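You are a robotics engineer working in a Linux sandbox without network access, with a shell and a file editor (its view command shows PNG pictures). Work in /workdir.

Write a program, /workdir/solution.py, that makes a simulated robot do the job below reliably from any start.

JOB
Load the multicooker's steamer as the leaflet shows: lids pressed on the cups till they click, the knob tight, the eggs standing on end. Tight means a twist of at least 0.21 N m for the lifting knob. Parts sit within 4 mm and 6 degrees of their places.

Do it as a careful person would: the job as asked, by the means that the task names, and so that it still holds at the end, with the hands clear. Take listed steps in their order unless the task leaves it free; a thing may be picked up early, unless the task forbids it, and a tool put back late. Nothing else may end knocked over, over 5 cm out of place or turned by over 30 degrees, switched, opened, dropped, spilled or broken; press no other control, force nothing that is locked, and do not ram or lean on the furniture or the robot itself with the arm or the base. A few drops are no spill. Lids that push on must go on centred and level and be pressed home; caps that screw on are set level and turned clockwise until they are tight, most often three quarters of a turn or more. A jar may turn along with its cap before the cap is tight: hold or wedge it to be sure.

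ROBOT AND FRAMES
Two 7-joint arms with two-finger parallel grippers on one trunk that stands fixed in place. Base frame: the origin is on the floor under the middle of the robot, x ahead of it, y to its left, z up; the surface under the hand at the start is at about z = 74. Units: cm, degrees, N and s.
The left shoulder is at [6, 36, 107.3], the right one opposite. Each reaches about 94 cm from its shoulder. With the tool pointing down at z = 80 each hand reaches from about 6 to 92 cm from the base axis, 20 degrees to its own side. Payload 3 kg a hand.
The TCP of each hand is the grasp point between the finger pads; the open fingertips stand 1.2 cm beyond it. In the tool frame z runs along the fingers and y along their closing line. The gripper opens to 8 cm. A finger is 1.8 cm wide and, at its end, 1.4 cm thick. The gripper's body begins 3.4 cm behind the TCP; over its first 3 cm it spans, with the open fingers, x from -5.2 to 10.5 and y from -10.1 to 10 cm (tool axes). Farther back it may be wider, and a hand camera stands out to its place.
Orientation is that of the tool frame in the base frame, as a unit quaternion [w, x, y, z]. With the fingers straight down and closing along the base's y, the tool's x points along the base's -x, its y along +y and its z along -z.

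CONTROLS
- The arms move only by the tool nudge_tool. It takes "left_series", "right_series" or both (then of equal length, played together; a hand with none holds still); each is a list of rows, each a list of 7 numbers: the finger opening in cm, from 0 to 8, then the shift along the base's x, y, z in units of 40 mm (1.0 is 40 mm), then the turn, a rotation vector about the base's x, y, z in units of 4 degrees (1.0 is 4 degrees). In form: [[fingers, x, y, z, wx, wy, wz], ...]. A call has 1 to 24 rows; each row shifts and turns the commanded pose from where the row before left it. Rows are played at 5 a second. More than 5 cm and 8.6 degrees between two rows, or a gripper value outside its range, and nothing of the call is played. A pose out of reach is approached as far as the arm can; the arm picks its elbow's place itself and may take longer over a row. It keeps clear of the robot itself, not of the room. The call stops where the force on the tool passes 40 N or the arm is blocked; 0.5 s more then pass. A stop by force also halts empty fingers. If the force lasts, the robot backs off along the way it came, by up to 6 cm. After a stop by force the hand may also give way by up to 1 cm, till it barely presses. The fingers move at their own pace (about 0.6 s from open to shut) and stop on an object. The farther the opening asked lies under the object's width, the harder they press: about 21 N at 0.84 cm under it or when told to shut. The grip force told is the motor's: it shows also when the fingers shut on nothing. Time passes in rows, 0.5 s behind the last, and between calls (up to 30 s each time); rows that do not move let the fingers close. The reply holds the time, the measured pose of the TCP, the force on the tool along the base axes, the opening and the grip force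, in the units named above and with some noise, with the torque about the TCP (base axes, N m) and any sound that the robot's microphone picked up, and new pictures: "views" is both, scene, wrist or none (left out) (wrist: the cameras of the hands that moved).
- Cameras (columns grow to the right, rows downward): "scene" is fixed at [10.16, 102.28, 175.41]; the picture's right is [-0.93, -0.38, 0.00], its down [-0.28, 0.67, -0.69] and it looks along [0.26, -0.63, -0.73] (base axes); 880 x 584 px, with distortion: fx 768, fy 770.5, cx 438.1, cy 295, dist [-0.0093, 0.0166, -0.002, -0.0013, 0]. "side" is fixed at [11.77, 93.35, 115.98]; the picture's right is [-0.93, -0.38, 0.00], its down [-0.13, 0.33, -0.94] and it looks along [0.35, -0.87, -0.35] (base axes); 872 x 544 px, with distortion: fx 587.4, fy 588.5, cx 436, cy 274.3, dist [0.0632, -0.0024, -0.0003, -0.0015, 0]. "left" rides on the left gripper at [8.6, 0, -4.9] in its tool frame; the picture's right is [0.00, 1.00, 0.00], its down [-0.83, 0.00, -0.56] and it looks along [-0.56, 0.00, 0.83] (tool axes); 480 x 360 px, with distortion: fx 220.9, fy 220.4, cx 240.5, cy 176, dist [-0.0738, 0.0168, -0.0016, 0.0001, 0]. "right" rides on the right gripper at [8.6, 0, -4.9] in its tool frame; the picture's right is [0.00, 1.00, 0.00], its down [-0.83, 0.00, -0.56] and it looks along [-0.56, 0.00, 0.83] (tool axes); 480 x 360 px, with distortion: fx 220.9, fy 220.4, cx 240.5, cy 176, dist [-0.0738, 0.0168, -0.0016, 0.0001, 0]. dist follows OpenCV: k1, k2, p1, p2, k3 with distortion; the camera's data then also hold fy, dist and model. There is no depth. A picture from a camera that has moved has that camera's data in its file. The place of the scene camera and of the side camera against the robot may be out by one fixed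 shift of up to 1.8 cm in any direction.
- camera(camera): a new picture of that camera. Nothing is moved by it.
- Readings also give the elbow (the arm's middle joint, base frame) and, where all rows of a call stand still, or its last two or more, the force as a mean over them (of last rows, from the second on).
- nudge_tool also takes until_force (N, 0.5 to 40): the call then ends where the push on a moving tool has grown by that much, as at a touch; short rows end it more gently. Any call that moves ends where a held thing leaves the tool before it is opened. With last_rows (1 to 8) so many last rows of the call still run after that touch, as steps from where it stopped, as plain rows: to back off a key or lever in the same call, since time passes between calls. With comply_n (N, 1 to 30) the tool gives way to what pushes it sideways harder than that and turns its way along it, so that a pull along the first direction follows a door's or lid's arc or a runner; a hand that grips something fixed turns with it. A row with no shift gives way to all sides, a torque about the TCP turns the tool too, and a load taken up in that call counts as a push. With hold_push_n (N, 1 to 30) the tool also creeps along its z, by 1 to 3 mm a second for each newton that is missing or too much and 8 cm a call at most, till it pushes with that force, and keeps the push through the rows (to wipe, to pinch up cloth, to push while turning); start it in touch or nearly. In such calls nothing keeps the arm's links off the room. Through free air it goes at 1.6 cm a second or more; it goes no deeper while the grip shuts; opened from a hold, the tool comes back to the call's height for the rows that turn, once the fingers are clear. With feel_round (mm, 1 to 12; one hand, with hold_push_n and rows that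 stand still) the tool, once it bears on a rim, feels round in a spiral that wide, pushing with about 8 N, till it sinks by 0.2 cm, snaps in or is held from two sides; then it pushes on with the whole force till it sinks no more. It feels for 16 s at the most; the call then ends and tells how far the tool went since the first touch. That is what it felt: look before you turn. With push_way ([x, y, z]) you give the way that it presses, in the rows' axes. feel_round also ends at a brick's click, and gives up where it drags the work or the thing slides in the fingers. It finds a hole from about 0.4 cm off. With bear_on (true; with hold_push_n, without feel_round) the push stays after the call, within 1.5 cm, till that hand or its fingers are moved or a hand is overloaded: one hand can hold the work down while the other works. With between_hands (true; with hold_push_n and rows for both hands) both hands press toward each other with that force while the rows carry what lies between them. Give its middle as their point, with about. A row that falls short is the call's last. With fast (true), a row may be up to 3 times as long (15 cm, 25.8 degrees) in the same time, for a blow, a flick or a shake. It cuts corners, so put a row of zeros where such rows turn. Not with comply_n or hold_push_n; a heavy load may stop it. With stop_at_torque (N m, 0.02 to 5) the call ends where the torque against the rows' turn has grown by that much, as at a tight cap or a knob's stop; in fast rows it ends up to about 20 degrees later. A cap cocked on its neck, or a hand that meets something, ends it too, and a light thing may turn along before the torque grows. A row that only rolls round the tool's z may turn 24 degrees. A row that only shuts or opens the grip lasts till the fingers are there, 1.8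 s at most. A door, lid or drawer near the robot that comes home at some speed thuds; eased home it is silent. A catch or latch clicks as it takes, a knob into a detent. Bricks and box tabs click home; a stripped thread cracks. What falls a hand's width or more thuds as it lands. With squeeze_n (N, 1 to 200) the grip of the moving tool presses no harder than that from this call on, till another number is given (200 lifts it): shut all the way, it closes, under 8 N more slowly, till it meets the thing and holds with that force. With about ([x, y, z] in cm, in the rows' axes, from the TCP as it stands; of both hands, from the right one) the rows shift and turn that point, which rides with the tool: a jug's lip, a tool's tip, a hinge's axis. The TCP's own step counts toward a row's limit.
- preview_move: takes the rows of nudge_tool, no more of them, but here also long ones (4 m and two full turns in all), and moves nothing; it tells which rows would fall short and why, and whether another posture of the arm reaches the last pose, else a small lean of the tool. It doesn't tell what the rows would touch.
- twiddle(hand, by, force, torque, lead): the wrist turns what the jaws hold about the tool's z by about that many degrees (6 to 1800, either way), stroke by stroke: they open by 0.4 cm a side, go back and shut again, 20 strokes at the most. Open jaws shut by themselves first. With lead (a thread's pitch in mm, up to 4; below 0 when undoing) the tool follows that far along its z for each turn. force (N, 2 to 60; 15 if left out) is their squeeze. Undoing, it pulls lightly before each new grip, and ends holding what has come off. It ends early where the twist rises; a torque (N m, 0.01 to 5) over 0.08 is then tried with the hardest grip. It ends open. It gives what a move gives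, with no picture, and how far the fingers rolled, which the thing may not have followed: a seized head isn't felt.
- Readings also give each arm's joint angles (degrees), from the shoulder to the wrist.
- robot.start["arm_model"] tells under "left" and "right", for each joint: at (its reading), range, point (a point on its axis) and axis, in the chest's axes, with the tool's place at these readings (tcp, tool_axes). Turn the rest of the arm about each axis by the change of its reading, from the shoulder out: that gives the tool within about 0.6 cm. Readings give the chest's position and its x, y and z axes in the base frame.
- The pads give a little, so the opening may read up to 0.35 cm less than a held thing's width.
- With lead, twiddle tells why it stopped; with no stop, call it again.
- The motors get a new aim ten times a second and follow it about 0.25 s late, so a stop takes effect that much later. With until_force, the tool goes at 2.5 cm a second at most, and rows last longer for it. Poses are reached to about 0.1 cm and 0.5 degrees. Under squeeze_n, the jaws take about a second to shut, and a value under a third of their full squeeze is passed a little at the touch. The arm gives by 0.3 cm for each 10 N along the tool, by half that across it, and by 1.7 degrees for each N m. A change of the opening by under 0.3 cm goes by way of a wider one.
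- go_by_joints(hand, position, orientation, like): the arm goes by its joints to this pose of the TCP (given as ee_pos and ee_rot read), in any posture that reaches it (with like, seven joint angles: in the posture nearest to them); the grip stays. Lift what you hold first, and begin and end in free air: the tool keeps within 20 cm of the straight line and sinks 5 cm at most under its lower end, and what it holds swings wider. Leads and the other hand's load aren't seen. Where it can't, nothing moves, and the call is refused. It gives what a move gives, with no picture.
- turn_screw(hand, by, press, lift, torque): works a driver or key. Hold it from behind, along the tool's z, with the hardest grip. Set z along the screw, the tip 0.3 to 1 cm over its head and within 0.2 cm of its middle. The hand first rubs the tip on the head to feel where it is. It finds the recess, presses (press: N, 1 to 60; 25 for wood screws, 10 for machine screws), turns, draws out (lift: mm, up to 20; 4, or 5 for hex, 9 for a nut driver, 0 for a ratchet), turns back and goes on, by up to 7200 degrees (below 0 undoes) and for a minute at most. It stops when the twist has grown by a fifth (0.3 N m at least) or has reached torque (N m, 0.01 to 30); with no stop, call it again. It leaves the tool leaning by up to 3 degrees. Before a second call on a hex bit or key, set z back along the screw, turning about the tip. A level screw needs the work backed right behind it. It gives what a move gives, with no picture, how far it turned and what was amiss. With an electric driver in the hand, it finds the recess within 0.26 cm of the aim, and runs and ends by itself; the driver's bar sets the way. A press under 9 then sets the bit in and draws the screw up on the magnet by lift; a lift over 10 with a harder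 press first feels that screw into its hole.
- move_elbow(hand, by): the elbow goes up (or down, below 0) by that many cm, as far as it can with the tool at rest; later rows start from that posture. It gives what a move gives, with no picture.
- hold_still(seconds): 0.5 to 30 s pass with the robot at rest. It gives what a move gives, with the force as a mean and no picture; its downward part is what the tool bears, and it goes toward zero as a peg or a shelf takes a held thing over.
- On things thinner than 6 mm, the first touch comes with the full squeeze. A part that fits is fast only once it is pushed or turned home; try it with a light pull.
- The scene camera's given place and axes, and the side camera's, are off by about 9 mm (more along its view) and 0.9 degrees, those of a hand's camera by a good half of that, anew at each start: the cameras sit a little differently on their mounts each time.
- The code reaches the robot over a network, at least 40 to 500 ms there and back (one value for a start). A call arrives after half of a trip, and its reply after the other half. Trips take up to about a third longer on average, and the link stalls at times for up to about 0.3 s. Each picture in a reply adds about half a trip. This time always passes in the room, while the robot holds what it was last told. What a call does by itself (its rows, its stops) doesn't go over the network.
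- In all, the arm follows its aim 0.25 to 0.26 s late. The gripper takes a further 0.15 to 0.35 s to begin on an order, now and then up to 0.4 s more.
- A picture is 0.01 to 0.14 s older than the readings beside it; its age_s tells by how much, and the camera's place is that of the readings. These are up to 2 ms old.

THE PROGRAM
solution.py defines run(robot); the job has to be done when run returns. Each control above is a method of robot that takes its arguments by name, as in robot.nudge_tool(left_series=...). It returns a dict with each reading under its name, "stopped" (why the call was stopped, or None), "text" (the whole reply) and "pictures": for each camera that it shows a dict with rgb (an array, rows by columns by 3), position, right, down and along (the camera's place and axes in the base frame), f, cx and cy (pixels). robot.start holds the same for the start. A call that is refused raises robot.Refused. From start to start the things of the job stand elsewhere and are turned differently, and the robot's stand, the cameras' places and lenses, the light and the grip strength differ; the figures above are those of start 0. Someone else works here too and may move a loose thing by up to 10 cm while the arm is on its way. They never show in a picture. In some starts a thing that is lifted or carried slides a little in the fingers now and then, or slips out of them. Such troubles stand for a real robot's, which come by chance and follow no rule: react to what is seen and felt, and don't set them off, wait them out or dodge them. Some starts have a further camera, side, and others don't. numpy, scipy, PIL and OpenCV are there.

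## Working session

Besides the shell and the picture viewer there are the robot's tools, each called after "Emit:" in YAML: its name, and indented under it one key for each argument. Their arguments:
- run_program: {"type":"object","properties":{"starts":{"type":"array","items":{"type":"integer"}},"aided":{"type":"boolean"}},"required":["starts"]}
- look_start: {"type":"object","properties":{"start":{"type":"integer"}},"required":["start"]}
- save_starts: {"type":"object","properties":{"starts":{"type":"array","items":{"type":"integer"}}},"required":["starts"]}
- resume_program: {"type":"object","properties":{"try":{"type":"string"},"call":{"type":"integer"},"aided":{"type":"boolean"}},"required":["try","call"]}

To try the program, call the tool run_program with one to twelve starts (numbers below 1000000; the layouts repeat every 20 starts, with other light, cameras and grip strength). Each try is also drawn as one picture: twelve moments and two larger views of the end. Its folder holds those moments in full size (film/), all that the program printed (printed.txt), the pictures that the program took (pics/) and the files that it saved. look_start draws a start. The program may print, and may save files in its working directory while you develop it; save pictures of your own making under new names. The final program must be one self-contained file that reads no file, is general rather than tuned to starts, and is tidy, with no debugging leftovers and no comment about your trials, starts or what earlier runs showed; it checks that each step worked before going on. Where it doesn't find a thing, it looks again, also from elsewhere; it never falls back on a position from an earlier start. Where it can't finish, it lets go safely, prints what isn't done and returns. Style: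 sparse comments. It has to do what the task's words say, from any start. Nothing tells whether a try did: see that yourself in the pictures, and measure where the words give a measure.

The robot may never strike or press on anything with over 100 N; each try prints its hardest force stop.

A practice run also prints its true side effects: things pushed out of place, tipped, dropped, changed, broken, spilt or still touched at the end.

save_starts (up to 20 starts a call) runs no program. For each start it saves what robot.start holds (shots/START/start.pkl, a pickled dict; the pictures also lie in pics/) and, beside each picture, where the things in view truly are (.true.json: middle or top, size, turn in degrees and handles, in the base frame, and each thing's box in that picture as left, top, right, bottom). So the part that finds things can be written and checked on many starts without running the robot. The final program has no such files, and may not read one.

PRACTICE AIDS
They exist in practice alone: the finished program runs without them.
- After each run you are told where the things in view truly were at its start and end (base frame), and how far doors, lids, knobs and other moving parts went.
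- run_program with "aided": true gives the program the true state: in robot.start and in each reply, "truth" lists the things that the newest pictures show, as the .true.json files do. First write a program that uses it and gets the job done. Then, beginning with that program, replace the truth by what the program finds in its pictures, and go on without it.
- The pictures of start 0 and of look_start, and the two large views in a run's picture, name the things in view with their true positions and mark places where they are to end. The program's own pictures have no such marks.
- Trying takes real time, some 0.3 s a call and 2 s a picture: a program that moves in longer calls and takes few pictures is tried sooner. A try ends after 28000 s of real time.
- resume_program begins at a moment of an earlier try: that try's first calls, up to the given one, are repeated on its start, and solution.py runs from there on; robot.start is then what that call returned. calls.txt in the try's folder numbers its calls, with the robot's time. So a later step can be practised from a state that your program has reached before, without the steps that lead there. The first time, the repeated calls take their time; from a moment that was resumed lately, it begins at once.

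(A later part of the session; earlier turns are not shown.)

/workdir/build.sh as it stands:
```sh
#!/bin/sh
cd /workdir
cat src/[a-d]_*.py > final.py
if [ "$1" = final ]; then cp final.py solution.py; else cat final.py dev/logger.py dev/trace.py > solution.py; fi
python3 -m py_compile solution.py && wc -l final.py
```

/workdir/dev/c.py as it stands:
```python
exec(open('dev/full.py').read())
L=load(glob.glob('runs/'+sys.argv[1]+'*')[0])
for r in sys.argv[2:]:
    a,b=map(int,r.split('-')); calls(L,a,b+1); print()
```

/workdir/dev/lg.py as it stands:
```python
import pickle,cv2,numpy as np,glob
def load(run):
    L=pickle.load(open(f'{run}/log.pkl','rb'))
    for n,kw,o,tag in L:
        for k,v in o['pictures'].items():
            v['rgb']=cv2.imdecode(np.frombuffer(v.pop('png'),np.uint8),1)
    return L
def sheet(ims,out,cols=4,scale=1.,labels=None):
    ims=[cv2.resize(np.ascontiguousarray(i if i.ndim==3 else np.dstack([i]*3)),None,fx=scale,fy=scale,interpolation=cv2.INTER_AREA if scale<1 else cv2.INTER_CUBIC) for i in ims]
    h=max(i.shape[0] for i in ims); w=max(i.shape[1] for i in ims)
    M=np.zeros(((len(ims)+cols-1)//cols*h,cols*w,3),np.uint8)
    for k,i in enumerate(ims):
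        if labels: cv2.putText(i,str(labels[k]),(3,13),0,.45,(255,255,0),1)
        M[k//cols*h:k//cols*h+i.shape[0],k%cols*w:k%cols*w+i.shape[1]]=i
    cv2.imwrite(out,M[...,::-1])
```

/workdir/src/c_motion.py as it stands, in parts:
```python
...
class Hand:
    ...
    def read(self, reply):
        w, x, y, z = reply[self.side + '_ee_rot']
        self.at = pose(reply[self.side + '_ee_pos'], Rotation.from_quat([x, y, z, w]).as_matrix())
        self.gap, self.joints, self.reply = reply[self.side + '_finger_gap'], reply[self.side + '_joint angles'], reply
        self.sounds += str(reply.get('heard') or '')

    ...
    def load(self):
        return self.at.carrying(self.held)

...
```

```bash
cd /workdir && sed -n 421,830p src/d_job.py
```

```text
    def easiest(self, hand, poses, gap, obstacles):
        """The cost of the easiest of the poses, and that pose."""
        body, best = gripper(gap), (np.inf, None)
        strains = [max(hand.strain(at), hand.strain(raised(at, 11))) for at in poses]
        for k in np.argsort(strains):
            if strains[k] < best[0]:
                best = min(best, (strains[k] + self.crowding(poses[k], body, obstacles), poses[k]), key=lambda b: b[0])
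        return best

    def best_release(self, hand, held, goal, obstacles):
        if goal.tilt > 45:
            angles = [-bearing(held.R[2])]
        else:
            angles = np.arange(0, 360, 60) if held.kind == 'rack' else np.arange(0, 360, 10) - yaw_of(held.R.T)
        poses = [self.release_pose(held, goal, angle) for angle in angles]
        return self.easiest(hand, poses, width(held) + .8, obstacles)

    def plans(self, thing, goal, without=None):
        """Ways to take a thing to goal, the easiest first."""
        obstacles, found = self.obstacles([thing, without]), []
        for extra, group in sorted(self.grips(thing, goal), key=lambda grips: grips[0]):
            if found and found[0].cost < extra - 1:
                break
            grasps = [self.grasp_on(thing, R) for R in group
                      if R[2, 2] < -.5 and abs(R[2, 1]) < (.13 if thing.tilt > 45 else .45)]
            for hand in self.hands if grasps else []:
                cost, grasp = self.easiest(hand, grasps, opening(grasps[0].relative(thing)), obstacles)
                if grasp:
                    more, release = self.best_release(hand, grasp.relative(thing), goal, obstacles)
                    if release:
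                        found.append(Plan(cost + more + extra, hand, thing, grasp, goal, release))
            found.sort(key=lambda plan: plan.cost)
        return found

    def free_places(self, thing):
        """Places where a thing can be stood for a moment: those that parts came from."""
        obstacles, found = self.obstacles([thing]), []
        for old in self.vacated:
            if old.kind == thing.kind and old.p[2] > self.table + .3:
                if not any(overlap(old, other) for other in self.loose):
                    found.append(old)
            elif old.p[2] < self.table + .3:
                place = Thing(thing.kind, old.p)
                if clearances(place.skin(), obstacles).min() > 2:
                    found.append(place)
        return found

    def relays(self, thing, goal):
        """Plans that stand the thing on a free place from which it is easier to take to goal."""
        for place in self.free_places(thing):
            first = self.plans(thing, place)[:3] if norm(place.p - thing.p) > 2 or not self.steady(thing) else []
            onward = first and self.plans(place, goal, thing)
            if onward or first and not self.steady(thing):
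                extra = (onward[0].cost if onward else 30) + (4 if place.p[2] > self.table + .3 or thing.kind != 'egg' else 12)
                yield from (plan._replace(cost=plan.cost + extra) for plan in first)

    def layings(self, thing):
        """Plans that lay a fallen thing in the open, pointing so that it can be stood up there."""
        obstacles = self.obstacles([thing])
        places = [place for place in self.free_places(thing) if place.p[2] < self.table + .3]
        places.sort(key=lambda place: norm(place.p - thing.p) / 10 - min(offsets_to(place.p[None], obstacles)[0].min(), 16))
        tilts = {thing.tilt, 80} if thing.kind == 'egg' else {thing.tilt}
        for place, tilt, heading in product(places[:3], tilts, range(0, 360, 45)):
            lying = resting(thing.kind, spin(heading) @ turn([0, tilt, 0]), self.table)
            lying = lying.moved((place.p - lying.middle) * [1, 1, 0])
            onward = self.plans(lying, place, thing)
            if onward or norm(place.p - thing.p) > 8:
                extra = onward[0].cost if onward else 50
                yield from (plan._replace(cost=plan.cost + extra) for plan in self.plans(thing, lying)[:2])

    def route(self, things, goal):
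        """The first leg of the easiest way to get one of the things to goal, if there is any."""
        plans = [plan for thing in things for plan in self.plans(thing, goal)]
        if min([plan.cost for plan in plans], default=np.inf) > 14:
            plans += [plan for thing in things for plan in self.relays(thing, goal)]
        return self.first_in_reach(plans, goal) or self.first_in_reach(
            [plan for thing in things if thing.tilt > 45 for plan in self.layings(thing)], goal)

    def first_in_reach(self, plans, goal):
        for plan in sorted(plans, key=lambda plan: plan.cost + norm(plan.thing.p - goal.p) / 8)[:20]:
            if abs(plan.hand.joints[0]) > 55 or abs(plan.hand.joints[2]) > 65:
                self.park(plan.hand)
            self.park(self.other(plan.hand))
            if plan.hand.reaches(raised(plan.grasp, 8), plan.grasp, raised(plan.grasp, 12), raised(plan.release, 8), plan.release):
                return plan

    # ------------------------------------------------------------ handling

    def pick(self, plan):
        """Grips the thing; declines if it is too far from where the plan has it."""
        hand, thing, grip = plan.hand, plan.thing, GRIPS[plan.thing.kind]
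        wide = opening(plan.grasp.relative(thing))
        doubtful = not self.steady(thing) or thing.kind == 'egg' and thing.p[2] < self.table + .3
        views = self.look_round(thing) if doubtful else []
        self.travel(hand, backed(plan.grasp, 12 if thing.kind == 'rack' else 7), wide)
        views.append(hand.look())
        thing = self.spot(thing, views)
        twist = angle_between(thing, plan.thing) if thing.kind == 'rack' else 0
        if norm(thing.middle - plan.thing.middle) > .6 or norm(thing.R[:, 2] - plan.thing.R[:, 2]) > .1 or twist > 5:
            return False

        def grasp():
            Q = turn(np.degrees(np.cross(plan.thing.R[:, 2], thing.R[:, 2])))
            Q = thing.R @ plan.thing.R.T if thing.kind == 'rack' else Q
            return pose(thing.middle + Q @ (plan.grasp.p - plan.thing.middle), Q @ plan.grasp.R)

        hand.settle(backed(grasp(), thing.height - grip.height + 2.2 if self.steady(thing) else 4), .2)
        if hand.lower(grasp(), 5, .4) > .5:
            raise Mishap('the fingers met something over the %s' % thing.kind)
        views.append(hand.look())
        seen = self.refine(thing, views[-1:] if self.steady(thing) else views, slack=.2)
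        if agreement(seen, views[-1:]) < .2:
            raise Mishap('the %s is not between the fingers' % thing.kind)
        thing = self.replace(thing, self.refine(seen, views, slack=.2))
        hand.settle(grasp(), .08 if thing.kind == 'egg' else .15)
        if thing.kind == 'knob' and overlap(thing, Thing('knob', self.base.world(UP * 10.4))):
            hand.twiddle(-1080, 3)
        hand.set_fingers(0., grip.squeeze)
        if abs(hand.gap - width(hand.at.relative(thing))) > .4:
            hand.set_fingers(wide)
            raise Mishap('the %s was not gripped' % thing.kind)
        self.loose.remove(thing)
        hand.held, hand.sounds = hand.at.relative(thing), ''
        hand.held.p[1] -= hand.held.middle[1]
        if self.steady(thing) and not any(norm(old.p - thing.p) < 2 for old in self.vacated):
            self.vacated.append(thing)
        return True

    def check_grip(self, hand, view):
        """Measures how the thing lies in the fingers, in case it has slid."""
        thing, axes = view.tool.carrying(hand.held), view.tool.R
        twist = 1.5 if thing.kind == 'rack' else 0
        seen = fit(thing, [view], [.05, .02, .1, .2, .5, twist], frame=axes)
        if seen.score < .5:
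            pivot, options = thing.middle - view.tool.p, []
            pitches = [0] if thing.kind == 'egg' else range(-15, 16, 3)
            for across, down, pitch in grid([0, -.2, .2], np.arange(-.2, 2.6 if thing.kind == 'egg' else 1.5, .1), pitches):
                rotation = axes[:, 1] * pitch
                options.append(thing.moved(turn(rotation) @ pivot - pivot + axes[:, 0] * across - UP * down, rotation))
            slid = fit(best_of(options, [view]), [view], [.1, .02, .1, .2, 1.5, twist], frame=axes)
            if slid.score > max(seen.score + .12, .35):
                seen = slid
        hand.held = view.tool.relative(seen)

    def carry(self, hand, goal, entry):
        """Takes the held thing to just over goal() and returns the tool's pose for setting it down."""
        def aligned(release):
            now = release.carrying(hand.held)
            angle = yaw_of(goal().R.T @ now.R)
            return self.release_pose(hand.held, goal(), angle - wrap(angle, 60) * (now.kind == 'rack'))

        for _ in range(3):
            _, release = self.best_release(hand, hand.held, goal(), self.obstacles())
            if not release:
                break
            self.travel(hand, self.hovering(hand, release, goal(), entry + 2.5))
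            view = hand.look()
            self.check_grip(hand, view)
            if hand.held.kind != 'rack' and norm((goal().p - self.base.p)[:2]) < 9:
                if not self.follow_base(view, [hand.load()] + self.loose):
                    self.find_base()
                    continue
            at = aligned(release)
            if angle_between(at, release) < 5 and norm((at.p - release.p)[:2]) < 1:
                hand.settle(self.hovering(hand, at, goal(), entry + .5), .12)
                return at
        raise Mishap('the %s could not be brought over its place' % hand.held.kind)

    @staticmethod
    def hovering(hand, at, goal, height):
        return raised(at, goal.p[2] + height - at.carrying(hand.held).p[2])

    def seat(self, hand, at):
        """Lets the held thing find its seat; tells whether it rests at the right height."""
        goal = at.carrying(hand.held)
        hand.lower(raised(at, -.6), 2.5, .15, 2.6)
        hand.nestle(at.p[2] - .5)
        if hand.at.p[2] > at.p[2] + .5 and hand.held.kind != 'egg':
            hand.feel_round()
        if abs(hand.at.p[2] - at.p[2]) > .5:
            self.check_grip(hand, hand.look())
        return abs(hand.load().middle[2] - goal.middle[2]) < .5

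    def press_lid(self, hand, at):
        hand.sounds = ''
        hand.lower(at, 4, .1, .7)
        for force in (12, 20, 28):
            if 'snap' not in hand.sounds:
                hand.creep(raised(at, -1), force, .1)
        return abs(hand.at.p[2] - at.p[2]) < (.5 if 'snap' in hand.sounds else .12)

    def slide_on(self, hand, at):
        """Lowers the sleeve or the rack over the stud and down the post."""
        over = raised(at, self.table + 10.5 - at.carrying(hand.held).p[2])
        if hand.lower(over, 4, .25) > .4:
            return False
        hand.settle(over, .08)
        end = raised(at, -.5 * (hand.held.kind == 'rack'))
        hand.lower(end, 5, .25, .7)
        if hand.at.p[2] > over.p[2] - .8:
            hand.feel_round()
        if hand.at.p[2] > at.p[2] + .3:
            hand.lower(pose([*hand.at.p[:2], end.p[2]], hand.at.R), 8, .15, .7)
        return abs(hand.at.p[2] - at.p[2]) < .3

    def screw_on(self, hand, at):
        """Tells whether the knob was screwed on; it is let go unless it never met the thread."""
        if not .2 < hand.lower(at, 3, .1, .9) < .9:
            return False
        hand.held = None
        for _ in range(2):
            hand.twiddle(1080, 3, torque=.26)
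            hand.set_fingers(0.)
            hand.follow([pose(hand.at.p, spin(-angle) @ hand.at.R) for angle in range(1, 16)], stop_at_torque=.24)
            self.tight = 'torque' in (hand.reply['stopped'] or '')
            if self.tight:
                break
        return True

    def let_go(self, hand, kind):
        gap, hand.held = width(hand.held) if hand.held else GRIPS[kind].width, None
        hand.set_fingers(gap + .8, GRIPS[kind].squeeze)
        hand.move(raised(hand.at, 12 if kind == 'rack' else 8))

    def set_down(self, hand, place):
        """Tells whether the thing was left standing there."""
        standing = self.seat(hand, self.carry(hand, lambda: place, 1.5))
        self.let_go(hand, place.kind)
        if standing:
            self.loose.append(Thing(place.kind, place.p, place.R))
        return standing

    def put_aside(self, hand):
        """Puts the held thing on the nearest free place; it has to be looked for there."""
        thing = hand.load()
        for place in sorted(self.free_places(thing), key=lambda place: norm(place.p - thing.p)):
            if self.best_release(hand, hand.held, place, self.obstacles())[1]:
                self.seat(hand, self.carry(hand, lambda: place, 1.5))
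                break
        else:
            hand.lower(raised(hand.at, self.table - thing.p[2] - .5), 3, .3)
        hand.dropped = hand.load()
        self.let_go(hand, thing.kind)

    def examine(self, goal, views):
        """The part at or just over its place, as the views show it."""
        others = [t for t in self.things() if not (t.kind == goal.kind and overlap(t, goal))]
        guess = best_of([raised(goal, height) for height in np.arange(0, 1.3, .2)], views, others)
        if goal.kind == 'egg' and len(views) > 1:
            return fit(guess, views, [.2, .2, .2, 20, 20, 0], others, reaches=(4, 3, 2, 1.5, 1.5, 1.5, 1.5))
        return fit(guess, views, [.2, .2, .1, 2, 2, 3 * (goal.kind == 'rack')], others, reaches=(6, 4, 2.5, 1.5, 1.5))

    @staticmethod
    def seated(seen, goal, tilt=4):
        return seen.score > .3 and norm(seen.middle - goal.middle) < .35 and seen.tilt < tilt

    def confirm(self, views, place):
        """Looks at a part that was let go. It counts as loaded only if it sits right."""
        if not self.follow_base(views[0], [self.base.carrying(place)] + self.loose) and place.kind != 'rack':
            self.find_base()
        goal = self.base.carrying(place)
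        seen = self.examine(goal, views)
        if place.kind == 'egg' or not self.seated(seen, goal):
            views += self.look_round(goal)
            seen = self.examine(goal, views)
        if not self.seated(seen, goal):
            if self.shows(seen, views):
                self.loose.append(seen)
            else:
                self.search(place.kind, goal.p)
            raise Mishap('the %s does not sit right' % place.kind)
        p = np.r_[seen.p[:2], goal.p[2]] if place.kind == 'cup' else goal.p
        R = spin(yaw_of(seen.R)) if place.kind == 'rack' else goal.R
        self.base.load.append(self.base.relative(Thing(place.kind, p, R)))
        return seen

    def deliver(self, hand, place):
        kind = place.kind
        at = self.carry(hand, lambda: self.base.carrying(place), ENTRY[kind])
        insert = {'lid': self.press_lid, 'sleeve': self.slide_on, 'rack': self.slide_on, 'knob': self.screw_on}
        if not insert.get(kind, self.seat)(hand, at):
            hand.move(raised(hand.at, at.p[2] + ENTRY[kind] + 2 - hand.at.p[2]))
            if kind == 'rack':
                # If the steamer is where it should be, the post's corners may lie the other way.
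                before = self.base
                self.find_base()
                if norm(before.p - self.base.p) < .3:
                    place.R = spin(30) @ place.R
            raise Mishap('the %s did not go into its place' % kind)
        self.let_go(hand, kind)
        self.confirm([hand.look()], place)

    # ------------------------------------------------------------ the order of things

    def places(self):
        """The parts' places on the base, in the leaflet's order, as far as they are known by now."""
        cups, racks = ([t for t in self.base.load if t.kind == kind] for kind in ('cup', 'rack'))
        places = [Thing('cup', seat) for seat in sorted(SEATS, key=lambda seat: -self.base.world(seat)[0])]
        places += [Thing('lid', cup.p + UP * 3.7) for cup in cups]
        places += [Thing('sleeve', UP * 1.6), Thing('rack', UP * 8.4), Thing('knob', UP * 10.4)]
        for rack in racks:
            holes = rack.world(HOLES - UP * 1.05)
            far = int(np.linalg.norm(self.base.world(holes) - self.hands[1].shoulder, axis=1).argmax())
            places += [Thing('egg', holes[k], rack.R @ spin(60 * k)) for k in (far + np.array([0, 1, -1, 2, -2, 3])) % 6]
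        return [place for place in places if not any(t.kind == place.kind and overlap(t, place) for t in self.base.load)]

    def recover(self, failures):
        """Gets empty hands clear after a mishap and looks for what they dropped; now and then starts afresh."""
        for hand in self.hands:
            if hand.held and failures % 3 == 0:
                self.put_aside(hand)
            if not hand.held and hand.at.p[2] < self.table + 16:
                hand.set_fingers(hand.opening or min(hand.gap + .8, 8.))
                hand.move(raised(hand.at, 7))
            if hand.dropped:
                thing, hand.dropped = hand.dropped, None
                if 'crash' in hand.sounds:
                    self.broken.append(thing.kind)
                else:
                    self.search(thing.kind, thing.middle)
        if failures % 3 == 0:
            self.review()

    def attempt(self, place):
        hand = next((hand for hand in self.hands if hand.held), None)
        if not hand:
            things = [thing for thing in self.loose if thing.kind == place.kind]
            if not things:
                return self.search(place.kind, self.base.p)
            goal = self.base.carrying(place)
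            for thing in things:
                if self.seated(thing, goal) and place.kind not in ('lid', 'knob'):
                    self.loose.remove(thing)
                    return self.base.load.append(self.base.relative(thing) if place.kind == 'rack' else place)
            plan = self.route(things, goal)
            if not plan:
                for thing in things:
                    close = [] if self.steady(thing) else self.look_round(thing)
                    if close:
                        self.spot(thing, close)
                raise Mishap('no way was found to move the %s' % place.kind)
            if not self.pick(plan):
                return
            hand = plan.hand
            if plan.goal is not goal:
                return self.set_down(hand, plan.goal) or self.search(place.kind, plan.goal.p)
        self.deliver(hand, place)

    def install(self, place):
        count, failures, shaken = len(self.base.load), 0, False
        for _ in range(16):
            try:
                if shaken:
                    self.recover(failures)
                    shaken = False
                if COUNTS[place.kind] - self.broken.count(place.kind) == self.loaded(place.kind):
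                    break
                self.attempt(place)
            except Mishap as mishap:
                print('Trying again: %s.' % mishap)
                failures, shaken = failures + 1, True
            if len(self.base.load) > count:
                return
        raise Mishap('the %s could not be put in its place' % place.kind)

    def inspect(self):
        """Looks over the eggs once more; those that have been disturbed count as loose again."""
        views = [view for yaw in (40, -40) for view in self.look_at(self.base.world(UP * 10), 20, yaw, 20)]
        if views and self.follow_base(views[0], self.loose):
            for place in [thing for thing in self.base.load if thing.kind == 'egg']:
                goal = self.base.carrying(place)
                if not self.seated(self.examine(goal, views), goal, 7):
                    self.base.load.remove(place)
                    try:
                        self.confirm(views[-1:], place)
                    except Mishap as mishap:
                        print('Trying again: %s.' % mishap)

    def work(self):
        self.explore()
        for _ in range(3):
            while self.places():
                self.install(self.places()[0])
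            self.inspect()
            if not self.places():
                break

    def finish(self):
        """Puts down whatever is still held, takes the hands away and tells what is not done."""
        for hand in self.hands:
            try:
                if hand.held:
                    self.put_aside(hand)
                self.park(hand)
            except Mishap as mishap:
                print('Could not tidy up: %s.' % mishap)
        undone = ['%d %s(s) not in place' % (count - self.loaded(kind), kind) for kind, count in COUNTS.items()
                  if self.loaded(kind) < count]
        undone += ['knob not tight'] * (not self.tight) + ['%s broken' % kind for kind in self.broken]
        print('Not done: %s.' % ', '.join(undone) if undone else 'The steamer is loaded.')


def run(robot):
    job = Job(robot)
    try:
        job.work()
    except Mishap as mishap:
        print('Giving up: %s.' % mishap)
    job.finish()
```

```bash
cd /workdir && ./build.sh && nproc && time (for n in 0 5 10 12 13 15; do python3 dev/plan.py - $n > /tmp/plan_$n.txt 2>&1 & done; wait); tail -n 25 /tmp/plan_10.txt; grep -c NONE /tmp/plan_*.txt; cat dev/trace.py | head -80
```

```text
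1529 final.py
2
10 [70.9 12.7] l0(0,0) l1(0,0) l1(0,0) l2(0,0) l3(0,0) l3(0,0) l3(0,0) l2(0,0) l1(0,0) l5(0,0) l8(-15,-15) r10(-22,-22) r7(-15,-15) r4(-8,-8) >r22(55,-25) r12(0,0) 66s
/tmp/plan_0.txt:0
/tmp/plan_10.txt:0
/tmp/plan_12.txt:0
/tmp/plan_13.txt:0
/tmp/plan_15.txt:0
/tmp/plan_5.txt:0


import time as _time, copy as _copy
np.set_printoptions(precision=2, suppress=True, linewidth=170)
_out = open('trace.txt', 'w')
def _say(*a):
    print(*a, file=_out, flush=True)
def _v(p): return '[' + ' '.join('%.2f' % a for a in p) + ']'
def _s(x):
    if isinstance(x, Plan): return 'Plan(%.1f %s %s grasp%s release%s)' % (x.cost, x.hand.side, x.thing.kind, _s(x.grasp), _s(x.release))
    if isinstance(x, Thing):
        if x.kind == 'tool': return '<%.0f %.0f %.0f y%.0f p%.0f>' % (*x.p, wrap(yaw_of(x.R)), np.degrees(np.arcsin(np.clip(x.R[2, 0], -1, 1))))
        return '%s%s%s%s%s' % (x.kind, _v(x.p), ' t%.1f' % x.tilt if x.tilt > .05 else '', ' y%.1f' % wrap(yaw_of(x.R)) if x.kind in SYMMETRY else '', ' s%.2f' % x.score if x.score else '')
    if isinstance(x, Hand): return x.side
    if isinstance(x, View): return 'v'
    if isinstance(x, (list, tuple)): return '[' + ', '.join(_s(a) for a in x) + ']'
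    if isinstance(x, float): return '%.2f' % x
    return str(x) if not callable(x) else 'f'
_depth = [0]
_R = [None]
_states = {}
_n = lambda: len(_R[0].log) - 1
def _wrap(cls, name, post=None, pre=None):
    f = getattr(cls, name)
    def g(self, *a, **k):
        t0 = _time.process_time(); _TAG[0] = name; d = _depth[0]
        if pre: _say(' ' * d + '%d %s %s' % (_n(), name, pre(self, a)))
        _depth[0] += 1
        try:
            r = f(self, *a, **k)
        except Exception as e:
            if not getattr(e, 'told', 0): _say(' ' * d + '%d %s RAISED %r' % (_n(), name, e)); e.told = 1
            raise
        finally:
            _depth[0] = d
        t = _time.process_time() - t0
        if post: _say(' ' * d + '%d %s -> %s%s' % (_n(), name, post(self, a, r), ' cpu%.0f' % t if t > 3 else ''))
        return r
    setattr(cls, name, g)
def _truth(thing):
    N = {'base': 'steamer base', 'cup': 'pudding cup', 'sleeve': 'spacer sleeve', 'rack': 'egg rack', 'egg': 'brown egg', 'lid': 'cup lid', 'knob': 'lifting knob'}
    for n, kw, o, tag in _R[0].log[::-1][:6]:
        T = [t for t in o.get('truth') or [] if t['name'] == N[thing.kind] and norm(thing.middle - t['centre']) < 2.5]
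        if T:
            t = min(T, key=lambda t: norm(thing.middle - t['centre']))
            return ' ERR%s T%s%s' % (_v(thing.middle - t['centre']), t['tilt'], ' y%.1f' % wrap(yaw_of(thing.R) - t['yaw'], 60) if thing.kind in SYMMETRY else '')
    return ''
def _keep(s, a):
    H = [{k: v for k, v in vars(h).items() if k not in ('robot', 'reply')} for h in s.hands]
    _states[_n()] = _pickle.dumps(({k: v for k, v in vars(s).items() if k not in ('robot', 'hands')}, H)) if 0 else _plain(({k: v for k, v in vars(s).items() if k not in ('robot', 'hands')}, H))
    _pickle.dump(_states, open('states.pkl', 'wb'))
    return '%s %.0fs' % (a[0].kind, s.hands[0].reply['clock'] if s.hands[0].reply['clock'] > s.hands[1].reply['clock'] else s.hands[1].reply['clock'])
def _plain(x):
    if isinstance(x, Thing): return {'THING': (x.kind, x.p.copy(), x.R.copy(), _plain(x.load), x.score)}
    if isinstance(x, dict): return {k: _plain(v) for k, v in x.items()}
    if isinstance(x, (list, tuple)): return [_plain(v) for v in x]
    return _copy.copy(x)
def _unplain(x):
    if isinstance(x, dict) and 'THING' in x:
        k, p, R, load, score = x['THING']; t = Thing(k, p, R, _unplain(load)); t.score = score; return t
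    if isinstance(x, dict): return {k: _unplain(v) for k, v in x.items()}
    if isinstance(x, list): return [_unplain(v) for v in x]
    return x
def _restore(job, state):
    J, H = _unplain(state); vars(job).update(J)
    for h, d in zip(job.hands, H): vars(h).update(d)
_wrap(Job, 'install', pre=_keep)
for _m in ('search', 'find_base', 'set_down', 'review', 'finish', 'put_aside', 'inspect'): _wrap(Job, _m, pre=lambda s, a: _s(a)[1:-1])
_wrap(Job, 'calibrate', lambda s, a, r: 'None %s%s %s %s' % (_s(s.base), _truth(s.base), s.hands[0].mount, s.hands[1].mount))
_wrap(Job, 'locate', lambda s, a, r: '%s x%d %s' % (a[0], len(r), _s(r[-1]) + _truth(r[-1]) if r else ''))
_wrap(Job, 'route', lambda s, a, r: _s(r))
_wrap(Job, 'spot', lambda s, a, r: _s(r) + _truth(r))
_wrap(Job, 'pick', lambda s, a, r: '%s gap %.2f' % (r and _s(a[0].hand.held), a[0].hand.gap))
_wrap(Job, 'check_grip', lambda s, a, r: _s(a[0].held) + _truth(a[0].load()))
_wrap(Job, 'follow_base', lambda s, a, r: '%s s%.2f%s' % (r, s.base.score, _truth(s.base)))
for _m in ('seat', 'press_lid', 'slide_on', 'screw_on'):
    _wrap(Job, _m, lambda s, a, r: '%s off%s %s M%.2f' % (r, _v(a[0].at.p - a[1].p), a[0].sounds[-8:], a[0].reply[a[0].side + '_moment'][2]))
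_wrap(Job, 'examine', lambda s, a, r: '%dv %s off%s%s' % (len(a[1]), _s(r), _v(r.middle - a[0].middle), _truth(r)))
_wrap(Hand, 'feel_round', lambda s, a, r: s.reply['stopped'])
_wrap(Hand, 'twiddle', lambda s, a, r: [(o['stopped'], o.get('fingers rolled')) for n, kw, o, t in _R[0].log[-8:] if n == 'twiddle'])
real	1m32.973s
user	2m50.977s
sys	0m2.328s
```

Emit:
run_program:
  starts: [10,12,13,15]
  aided: true

```text
start 10: the program ran to its end; ended at 1318 s after 437 calls; force stops 0; side effects: none; picture: runs/022_start10/film.png
truly, at the start (base frame, cm): steamer base middle [70.9, 12.7, 79.7], turned 17.0 degrees; pudding cup middle [42.5, 11.5, 76.1], turned 168.0 degrees; pudding cup middle [53.1, 47.6, 76.1], turned 140.0 degrees; pudding cup middle [47.3, 21.2, 76.1], turned -90.0 degrees; pudding cup middle [43.1, 32.1, 76.1], turned -179.0 degrees; spacer sleeve middle [52.6, 39.4, 77.4], turned -174.0 degrees; egg rack middle [77.5, 36.8, 75.0], turned 86.0 degrees; brown egg middle [66.3, -12.4, 77.5], turned -100.0 degrees; brown egg middle [65.1, -19.1, 77.5], turned -100.0 degrees; brown egg middle [63.9, -25.8, 77.5], turned -100.0 degrees; brown egg middle [73.0, -13.6, 77.5], turned -100.0 degrees; brown egg middle [71.8, -20.3, 77.5], turned -100.0 degrees; brown egg middle [65.5, -43.2, 76.2], turned -78.0 degrees; cup lid middle [41.3, -1.7, 75.1], turned 50.0 degrees; cup lid middle [42.8, -12.8, 75.1], turned -75.0 degrees; cup lid middle [50.8, -3.3, 75.1], turned 135.0 degrees
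truly, at the end (base frame, cm): steamer base middle [63.4, 15.3, 79.7], turned 17.0 degrees; pudding cup middle [66.0, 20.2, 76.5], turned 124.0 degrees; pudding cup middle [58.4, 17.9, 76.5], turned 97.0 degrees; pudding cup middle [68.3, 12.8, 76.5], turned -113.0 degrees; pudding cup middle [60.8, 10.4, 76.5], turned -141.0 degrees; spacer sleeve middle [63.4, 15.3, 79.0], turned 164.0 degrees; egg rack middle [63.3, 15.3, 83.4], turned 77.0 degrees; brown egg middle [69.3, 17.2, 84.2], turned -63.0 degrees; brown egg middle [64.7, 21.4, 84.2], turned -123.0 degrees; brown egg middle [61.9, 9.3, 84.2], turned -73.0 degrees; brown egg middle [67.8, 11.1, 84.2], turned -53.0 degrees; brown egg middle [58.8, 19.6, 84.2], turned -113.0 degrees; brown egg middle [57.4, 13.5, 84.2], turned -110.0 degrees; cup lid middle [66.0, 20.2, 79.2], turned 148.0 degrees; cup lid middle [60.8, 10.4, 79.2], turned -107.0 degrees; cup lid middle [68.3, 12.8, 79.2], turned 132.0 degrees
The steamer is loaded.

start 12: the program ran to its end; ended at 1248 s after 443 calls; force stops 0; side effects: none; picture: runs/022_start12/film.png
truly, at the start (base frame, cm): steamer base middle [76.6, 14.5, 79.7], turned -160.0 degrees; pudding cup middle [60.1, 55.6, 76.1], turned -14.0 degrees; pudding cup middle [61.7, 43.3, 76.1], turned -169.0 degrees; pudding cup middle [58.9, 24.5, 76.1], turned -3.0 degrees; pudding cup middle [66.3, 34.3, 76.1], turned -81.0 degrees; spacer sleeve middle [57.9, 13.0, 77.4], turned -171.0 degrees; egg rack middle [82.6, 41.8, 75.0], turned 168.0 degrees; brown egg middle [73.8, -2.6, 77.5], turned -94.0 degrees; brown egg middle [73.3, -9.4, 77.5], turned -94.0 degrees; brown egg middle [72.8, -16.2, 77.5], turned -94.0 degrees; brown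 egg middle [80.6, -3.1, 77.5], turned -94.0 degrees; brown egg middle [80.1, -9.9, 77.5], turned -94.0 degrees; brown egg middle [65.4, -30.2, 76.8], turned 116.0 degrees; cup lid middle [53.8, -1.4, 75.1], turned 179.0 degrees; cup lid middle [53.0, -11.4, 75.1], turned -110.0 degrees; cup lid middle [62.7, -2.0, 75.1], turned 172.0 degrees
truly, at the end (base frame, cm): steamer base middle [76.6, 14.5, 79.7], turned -160.0 degrees; pudding cup middle [71.6, 17.0, 76.5], turned -84.0 degrees; pudding cup middle [74.1, 9.4, 76.5], turned -140.0 degrees; pudding cup middle [81.6, 12.1, 76.5], turned 37.0 degrees; pudding cup middle [79.0, 19.6, 76.5], turned -149.0 degrees; spacer sleeve middle [76.6, 14.5, 79.0], turned -171.0 degrees; egg rack middle [76.6, 14.5, 83.4], turned 140.0 degrees; brown egg middle [82.4, 16.6, 84.2], turned -34.0 degrees; brown egg middle [77.7, 20.6, 84.2], turned -115.0 degrees; brown egg middle [81.3, 10.5, 84.2], turned -144.0 degrees; brown egg middle [75.5, 8.4, 84.2], turned -104.0 degrees; brown egg middle [71.9, 18.5, 84.2], turned -135.0 degrees; brown egg middle [70.7, 12.4, 84.2], turned 118.0 degrees; cup lid middle [79.0, 19.6, 79.2], turned -92.0 degrees; cup lid middle [71.6, 17.0, 79.2], turned -110.0 degrees; cup lid middle [81.6, 12.1, 79.2], turned -158.0 degrees
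Trying again: the cup slipped out of the fingers.
Trying again: the cup slipped out of the fingers.
The steamer is loaded.

start 13: the program ran to its end; ended at 1574 s after 488 calls; force stops 0; side effects: none; picture: runs/022_start13/film.png
truly, at the start (base frame, cm): steamer base middle [33.5, -7.4, 79.7], turned -93.0 degrees; pudding cup middle [31.8, 11.9, 76.1], turned -87.0 degrees; pudding cup middle [42.8, 38.9, 76.1], turned -9.0 degrees; pudding cup middle [24.6, 23.5, 76.1], turned -7.0 degrees; pudding cup middle [34.9, 20.6, 76.1], turned -128.0 degrees; spacer sleeve middle [24.8, 6.4, 77.4], turned 110.0 degrees; egg rack middle [57.7, 18.8, 75.0], turned -172.0 degrees; brown egg middle [50.5, -12.8, 77.5], turned -69.0 degrees; brown egg middle [52.9, -19.2, 77.5], turned -69.0 degrees; brown egg middle [55.2, -25.6, 77.5], turned -69.0 degrees; brown egg middle [56.8, -10.5, 77.5], turned -69.0 degrees; brown egg middle [59.2, -16.8, 77.5], turned -69.0 degrees; brown egg middle [61.6, -23.2, 77.5], turned -69.0 degrees; cup lid middle [27.3, -22.1, 75.1], turned -77.0 degrees; cup lid middle [27.0, -32.9, 75.1], turned -90.0 degrees; cup lid middle [39.1, -22.6, 75.1], turned -146.0 degrees
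truly, at the end (base frame, cm): steamer base middle [33.5, -7.4, 79.7], turned -93.0 degrees; pudding cup middle [37.6, -3.7, 76.5], turned -100.0 degrees; pudding cup middle [29.4, -11.2, 76.5], turned -132.0 degrees; pudding cup middle [29.7, -3.3, 76.5], turned 30.0 degrees; pudding cup middle [37.2, -11.6, 76.5], turned -161.0 degrees; spacer sleeve middle [33.5, -7.5, 79.0], turned 107.0 degrees; egg rack middle [33.5, -7.4, 83.4], turned 147.0 degrees; brown egg middle [33.8, -1.2, 84.2], turned -82.0 degrees; brown egg middle [38.7, -10.8, 84.2], turned -102.0 degrees; brown egg middle [28.3, -4.1, 84.2], turned 87.0 degrees; brown egg middle [39.0, -4.6, 84.2], turned -72.0 degrees; brown egg middle [33.2, -13.6, 84.2], turned -142.0 degrees; brown egg middle [28.0, -10.2, 84.2], turned 118.0 degrees; cup lid middle [37.2, -11.6, 79.2], turned -70.0 degrees; cup lid middle [29.4, -11.2, 79.2], turned -133.0 degrees; cup lid middle [37.6, -3.7, 79.2], turned -129.0 degrees
Trying again: the knob did not go into its place.
Trying again: the knob did not go into its place.
Trying again: the knob did not go into its place.
The steamer is loaded.

start 15: the program ran to its end; ended at 1321 s after 433 calls; force stops 0; side effects: none; picture: runs/022_start15/film.png
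truly, at the start (base frame, cm): steamer base middle [71.0, 11.4, 79.7], turned -69.0 degrees; pudding cup middle [44.6, 48.9, 76.1], turned -176.0 degrees; pudding cup middle [53.2, 47.5, 76.1], turned -90.0 degrees; pudding cup middle [49.3, 14.1, 76.1], turned -135.0 degrees; pudding cup middle [45.4, 34.1, 76.1], turned -96.0 degrees; spacer sleeve middle [51.5, 55.9, 77.4], turned -137.0 degrees; egg rack middle [70.0, 40.8, 75.0], turned 19.0 degrees; brown egg middle [61.8, -7.5, 77.5], turned -93.0 degrees; brown egg middle [61.4, -14.2, 77.5], turned -93.0 degrees; brown egg middle [61.1, -21.0, 77.5], turned -93.0 degrees; brown egg middle [68.6, -7.8, 77.5], turned -93.0 degrees; brown egg middle [68.2, -14.6, 77.5], turned -93.0 degrees; brown egg middle [67.9, -21.4, 77.5], turned -93.0 degrees; cup lid middle [42.9, -1.8, 75.1], turned 46.0 degrees; cup lid middle [42.9, -13.5, 75.1], turned -105.0 degrees; cup lid middle [51.9, 2.1, 75.1], turned -106.0 degrees
truly, at the end (base frame, cm): steamer base middle [71.0, 11.4, 79.7], turned -69.0 degrees; pudding cup middle [65.8, 13.7, 76.5], turned 116.0 degrees; pudding cup middle [68.8, 6.3, 76.5], turned -159.0 degrees; pudding cup middle [76.1, 9.1, 76.5], turned -103.0 degrees; pudding cup middle [73.3, 16.4, 76.5], turned -166.0 degrees; spacer sleeve middle [71.1, 11.4, 79.0], turned -176.0 degrees; egg rack middle [71.1, 11.4, 83.4], turned -9.0 degrees; brown egg middle [74.9, 16.2, 84.2], turned -21.0 degrees; brown egg middle [77.2, 10.4, 84.2], turned -82.0 degrees; brown egg middle [67.2, 6.5, 84.2], turned -72.0 degrees; brown egg middle [68.8, 17.1, 84.2], turned -74.0 degrees; brown egg middle [64.9, 12.3, 84.2], turned -142.0 degrees; brown egg middle [73.3, 5.6, 84.2], turned -32.0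 degrees; cup lid middle [73.3, 16.4, 79.2], turned 147.0 degrees; cup lid middle [68.8, 6.3, 79.2], turned -133.0 degrees; cup lid middle [76.1, 9.1, 79.2], turned -93.0 degrees
Trying again: the lid is not between the fingers.
Trying again: the egg does not sit right.
The steamer is loaded.
```

```bash
cd /workdir && cat dev/tr.sh; ls runs/022_start13; grep -n "knob\|screw\|twiddle" runs/022_start13/trace.txt | head -60
```

```text
#!/bin/sh
# compact trace: dev/tr.sh run [from-call|word] [to-call] [exclude-regex]
f=/workdir/runs/$1/trace.txt; [ -f $f ] || f=$(ls /workdir/runs/$1*/trace.txt | head -1)
a=${2:-0}; case $a in [a-z]*) a=$(grep -m1 "install $a" $f | awk '{print $1}');; esac
sed -E 's/ -> / /; s/^ +//; s/([[ s-])0\./\1./g; s/ snap M.*//' $f | awk -v a=$a -v b=${3:-99999} '$1>=a && $1<=b' | grep -vE "${4:-follow_base True}" | cut -c1-150
calls.txt
film
film.png
log.pkl
pics
printed.txt
solution.py
states.pkl
trace.txt
9:26 locate -> knob x1 knob[36.43 -42.12 74.00] s0.71
105:240 install knob 683s
106: 243 route -> Plan(2.5 right knob grasp<36 -42 78 y0 p0> release<34 -7 88 y57 p0>)
107:  245 spot -> knob[36.45 -42.03 74.00] s0.47
108: 249 pick -> knob[0.01 0.00 3.55] t179.8 gap 3.10
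109: 253 check_grip -> knob[0.02 0.00 3.46] t179.6
111: 257 screw_on -> False off[0.09 0.01 0.97]  M-0.02
112: 260 check_grip -> knob[0.04 0.01 3.45] t179.5
114: 264 screw_on -> False off[0.07 -0.08 0.98]  M-0.01
115: 267 check_grip -> knob[0.06 0.01 3.45] t179.4
117: 271 screw_on -> False off[0.07 -0.09 0.96]  M-0.01
119:  275 check_grip -> knob[0.08 0.02 3.45] t179.3
121: 284 search knob, [ 39.16 -22.51  76.3 ]
122:  288 locate -> knob x1 knob[23.91 -4.74 76.52] t73.5 s0.75 cpu74
123:  288 examine -> 2v knob[33.52 -7.32 84.42] t0.7 s0.16 off[0.06 0.06 0.02]
124:  295 locate -> knob x1 knob[33.20 -7.59 76.82] t83.6 s0.74 cpu15
126:  300 locate -> knob x1 knob[39.14 -22.47 74.00] s0.69
128: 303 route -> Plan(0.4 right knob grasp<39 -22 78 y80 p0> release<33 -7 88 y57 p0>)
129:  305 spot -> knob[39.11 -22.39 74.00] s0.54
130: 309 pick -> knob[0.07 0.01 3.67] t179.7 gap 3.07
131: 312 check_grip -> knob[0.09 0.01 3.57] t179.7
133:  321 twiddle -> [(None, 1050.0), (None, 900.0), ('the twist at the wrist rose to the torque asked for', 234.0)]
134: 323 screw_on -> True off[-0.02 -0.07 0.05]  M-0.12
136: 326 examine -> 1v knob[33.42 -7.48 84.44] t0.9 s0.61 off[-0.03 -0.05 0.04]
```

```bash
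cd /workdir && cat > dev/final_state.py <<'E'
import sys,pickle,numpy as np
sys.path.insert(0,'/workdir')
exec(open('dev/full.py').read())
for run in sys.argv[1:]:
    L=pickle.load(open('runs/%s/log.pkl'%run,'rb'))
    last={}
    for i,(n,kw,o,tag) in enumerate(L):
        T=o.get('truth') or []
        if len(T)>=14: last=(i,T)
    i,T=last
    print(run,i,len(L),[(t['name'].split()[-1],t['tilt']) for t in T])
E
cat dev/full.py | head -50; python3 dev/final_state.py 022_start10 022_start12 022_start13 022_start15
```

```text
import sys,time,re; sys.path.insert(0,'dev')
from lg import *
exec(open('final.py').read())
np.set_printoptions(precision=2, suppress=True, linewidth=170)
_src=open('dev/vt.py').read()
exec(_src[_src.index('KIND='):])
class Fake:
    Refused=KeyError
    def __init__(s,start): s.start=start
    def preview_move(s,**k): return {'text':'ok'}
def setup(run):
    L=load(run); job=Job(Fake(L[0][2]))
    t=open(run+'/trace.txt').read()
    m=re.search(r'calibrate(?:\(\))? -> None.*\[([^\[\]]*)\] \[([^\[\]]*)\]',t)
    if m:
        for h,g in zip(job.hands,m.groups()): h.mount=np.array(g.split(),float)
    area = grid(np.arange(30, 70), np.arange(-35, 45), [74])
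    V=[View(o,h.side,h.mount,h.wood) for n,kw,o,tg in L[1:8] if len(o['pictures'])==2 for h in job.hands]
    for hand in job.hands:
        hand.wood = np.median(np.vstack([sample(v.colour, v.project(area))[sample(v.clear, v.project(area)) > .99] for v in V if v.side == hand.side]), 0)
    def view(k):
        o=L[k][2]; h=[h for h in job.hands if h.side in o['pictures']][0]
        return View(o,h.side,h.mount,h.wood)
    return L,job,view
def calls(L,a,b):
    for k in range(a,min(b,len(L))):
        n,kw,o,tag=L[k]
        side='left' if 'left_series' in kw or kw.get('hand')=='left' else 'right'
        if n=='preview_move': print(k,n,o['text'][:150]); continue
        rows=np.array(kw.get(side+'_series',[[0]*7]))
        w,x,y,z=o[side+'_ee_rot']; R=Rotation.from_quat([x,y,z,w]).as_matrix()
        print(k,'%.0fs'%o['clock'],n[:5],side[0],len(rows),'g%.1f'%rows[-1,0],rows[:,1:4].sum(0)*4,{a:b for a,b in kw.items() if 'series' not in a and a!='hand'},'->',np.array(o[side+'_ee_pos']),'y%.1f'%wrap(yaw_of(R)),'gap',o[side+'_finger_gap'],'F',np.array(o.get(side+'_mean force',o[side+'_force'])),(o['stopped'] or '')[:60],o.get('heard') or '')
import pickle
_t=open('dev/trace.py').read(); exec(_t[_t.index('def _v(p)'):_t.index('_depth = [0]')]); exec(_t[_t.index('def _unplain'):_t.index("_wrap(Job, 'install'")])
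def state(run,k):
    L,job,view=setup(run); S=pickle.load(open(run+'/states.pkl','rb')); _restore(job,S[max(a for a in S if a<=k)]); job.park=lambda h:None
    return L,job,view
022_start10 437 438 [('base', 0), ('cup', 0), ('cup', 0), ('cup', 0), ('cup', 0), ('sleeve', 0), ('rack', 0), ('egg', 0), ('egg', 0), ('egg', 1), ('egg', 0), ('egg', 0), ('egg', 5), ('lid', 0), ('lid', 0), ('lid', 0)]
022_start12 443 444 [('base', 0), ('cup', 0), ('cup', 0), ('cup', 0), ('cup', 0), ('sleeve', 0), ('rack', 0), ('egg', 0), ('egg', 0), ('egg', 0), ('egg', 0), ('egg', 0), ('egg', 3), ('lid', 0), ('lid', 0), ('lid', 0)]
022_start13 488 489 [('base', 0), ('cup', 0), ('cup', 0), ('cup', 0), ('cup', 0), ('sleeve', 0), ('rack', 0), ('egg', 0), ('egg', 0), ('egg', 0), ('egg', 0), ('egg', 0), ('egg', 0), ('lid', 0), ('lid', 0), ('lid', 0)]
022_start15 433 434 [('base', 0), ('cup', 0), ('cup', 0), ('cup', 0), ('cup', 0), ('sleeve', 0), ('rack', 0), ('egg', 0), ('egg', 1), ('egg', 0), ('egg', 5), ('egg', 0), ('egg', 0), ('lid', 0), ('lid', 0), ('lid', 0)]
```

```bash
cd /workdir && sed -n 92,140p runs/022_start13/trace.txt | cut -c1-170; python3 dev/c.py runs/022_start13 252-272; python3 dev/c.py runs/022_start13 311-324
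```

```text
  213 feel_round -> None
 213 slide_on -> True off[-0.04 0.06 -0.27]  M-0.03
 216 follow_base -> True s0.70 ERR[0.04 -0.02 -0.00] T0 y-0.1
 216 examine -> 1v sleeve[33.51 -7.25 75.57] t0.8 s0.63 off[-0.01 0.12 -0.03] ERR[0.03 0.11 -0.03] T0
216 install rack 621s
 219 route -> Plan(1.6 left rack grasp<58 19 76 y-37 p0> release<34 -7 84 y-78 p0>)
  221 spot -> rack[57.73 18.79 74.00] y8.2 s0.86 ERR[0.03 -0.01 -0.00] T0 y0.2
 227 pick -> rack[0.04 -0.00 1.83] t179.8 y-45.3 gap 2.67
 231 check_grip -> rack[0.01 0.01 1.83] t179.9 y-45.2 ERR[0.04 -0.06 0.05] T0 y0.1
  237 feel_round -> stopped in row 3 (left hand): it sank and bears again, or is held from two sides; the commanded pose is now the measured one
 237 slide_on -> True off[-0.03 -0.03 0.01]  M0.00
 240 follow_base -> False s0.70 ERR[0.04 -0.02 -0.00] T0 y-0.1
 240 examine -> 1v rack[33.48 -7.43 82.40] t0.2 y87.4 s0.76 off[-0.06 -0.02 0.01] ERR[-0.02 -0.03 0.00] T0 y0.4
240 install knob 683s
 243 route -> Plan(2.5 right knob grasp<36 -42 78 y0 p0> release<34 -7 88 y57 p0>)
  245 spot -> knob[36.45 -42.03 74.00] s0.47
 249 pick -> knob[0.01 0.00 3.55] t179.8 gap 3.10
 253 check_grip -> knob[0.02 0.00 3.46] t179.6
 253 follow_base -> True s0.69 ERR[-0.03 -0.01 -0.00] T0 y-0.1
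 257 screw_on -> False off[0.09 0.01 0.97]  M-0.02
 260 check_grip -> knob[0.04 0.01 3.45] t179.5
 260 follow_base -> True s0.69 ERR[-0.03 -0.01 -0.00] T0 y-0.1
 264 screw_on -> False off[0.07 -0.08 0.98]  M-0.01
 267 check_grip -> knob[0.06 0.01 3.45] t179.4
 267 follow_base -> True s0.69 ERR[-0.03 -0.01 -0.00] T0 y-0.1
 271 screw_on -> False off[0.07 -0.09 0.96]  M-0.01
 272 put_aside right
  275 check_grip -> knob[0.08 0.02 3.45] t179.3
  280 seat -> True off[-0.00 0.01 0.11]  M-0.04
 284 search knob, [ 39.16 -22.51  76.3 ]
  288 locate -> knob x1 knob[23.91 -4.74 76.52] t73.5 s0.75 cpu74
  288 examine -> 2v knob[33.52 -7.32 84.42] t0.7 s0.16 off[0.06 0.06 0.02]
  295 locate -> knob x1 knob[33.20 -7.59 76.82] t83.6 s0.74 cpu15
 295 review 
  300 locate -> knob x1 knob[39.14 -22.47 74.00] s0.69
  302 take_posture -> left
 303 route -> Plan(0.4 right knob grasp<39 -22 78 y80 p0> release<33 -7 88 y57 p0>)
  305 spot -> knob[39.11 -22.39 74.00] s0.54
 309 pick -> knob[0.07 0.01 3.67] t179.7 gap 3.07
 312 check_grip -> knob[0.09 0.01 3.57] t179.7
 312 follow_base -> True s0.69 ERR[-0.03 -0.01 -0.00] T0 y-0.1
  321 twiddle -> [(None, 1050.0), (None, 900.0), ('the twist at the wrist rose to the torque asked for', 234.0)]
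 323 screw_on -> True off[-0.02 -0.07 0.05]  M-0.12
 326 follow_base -> True s0.69 ERR[-0.03 -0.01 -0.00] T0 y-0.1
 326 examine -> 1v knob[33.42 -7.48 84.44] t0.9 s0.61 off[-0.03 -0.05 0.04]
326 install egg 1116s
 327 route -> Plan(3.5 right egg grasp<57 -10 78 y60 p0> release<39 -5 85 y57 p0>) cpu5
  329 spot -> egg[56.85 -10.46 74.67] s0.73 ERR[0.05 0.04 0.01] T0
 335 pick -> egg[-0.00 -0.01 3.40] t179.5 gap 4.31Traceback (most recent call last):
  File "/workdir/dev/c.py", line 2, in <module>
    L=load(glob.glob('runs/'+sys.argv[1]+'*')[0])
           ~~~~~~~~~~~~~~~~~~~~~~~~~~~~~~~~~~^^^
IndexError: list index out of range
Traceback (most recent call last):
  File "/workdir/dev/c.py", line 2, in <module>
    L=load(glob.glob('runs/'+sys.argv[1]+'*')[0])
           ~~~~~~~~~~~~~~~~~~~~~~~~~~~~~~~~~~^^^
IndexError: list index out of range
```

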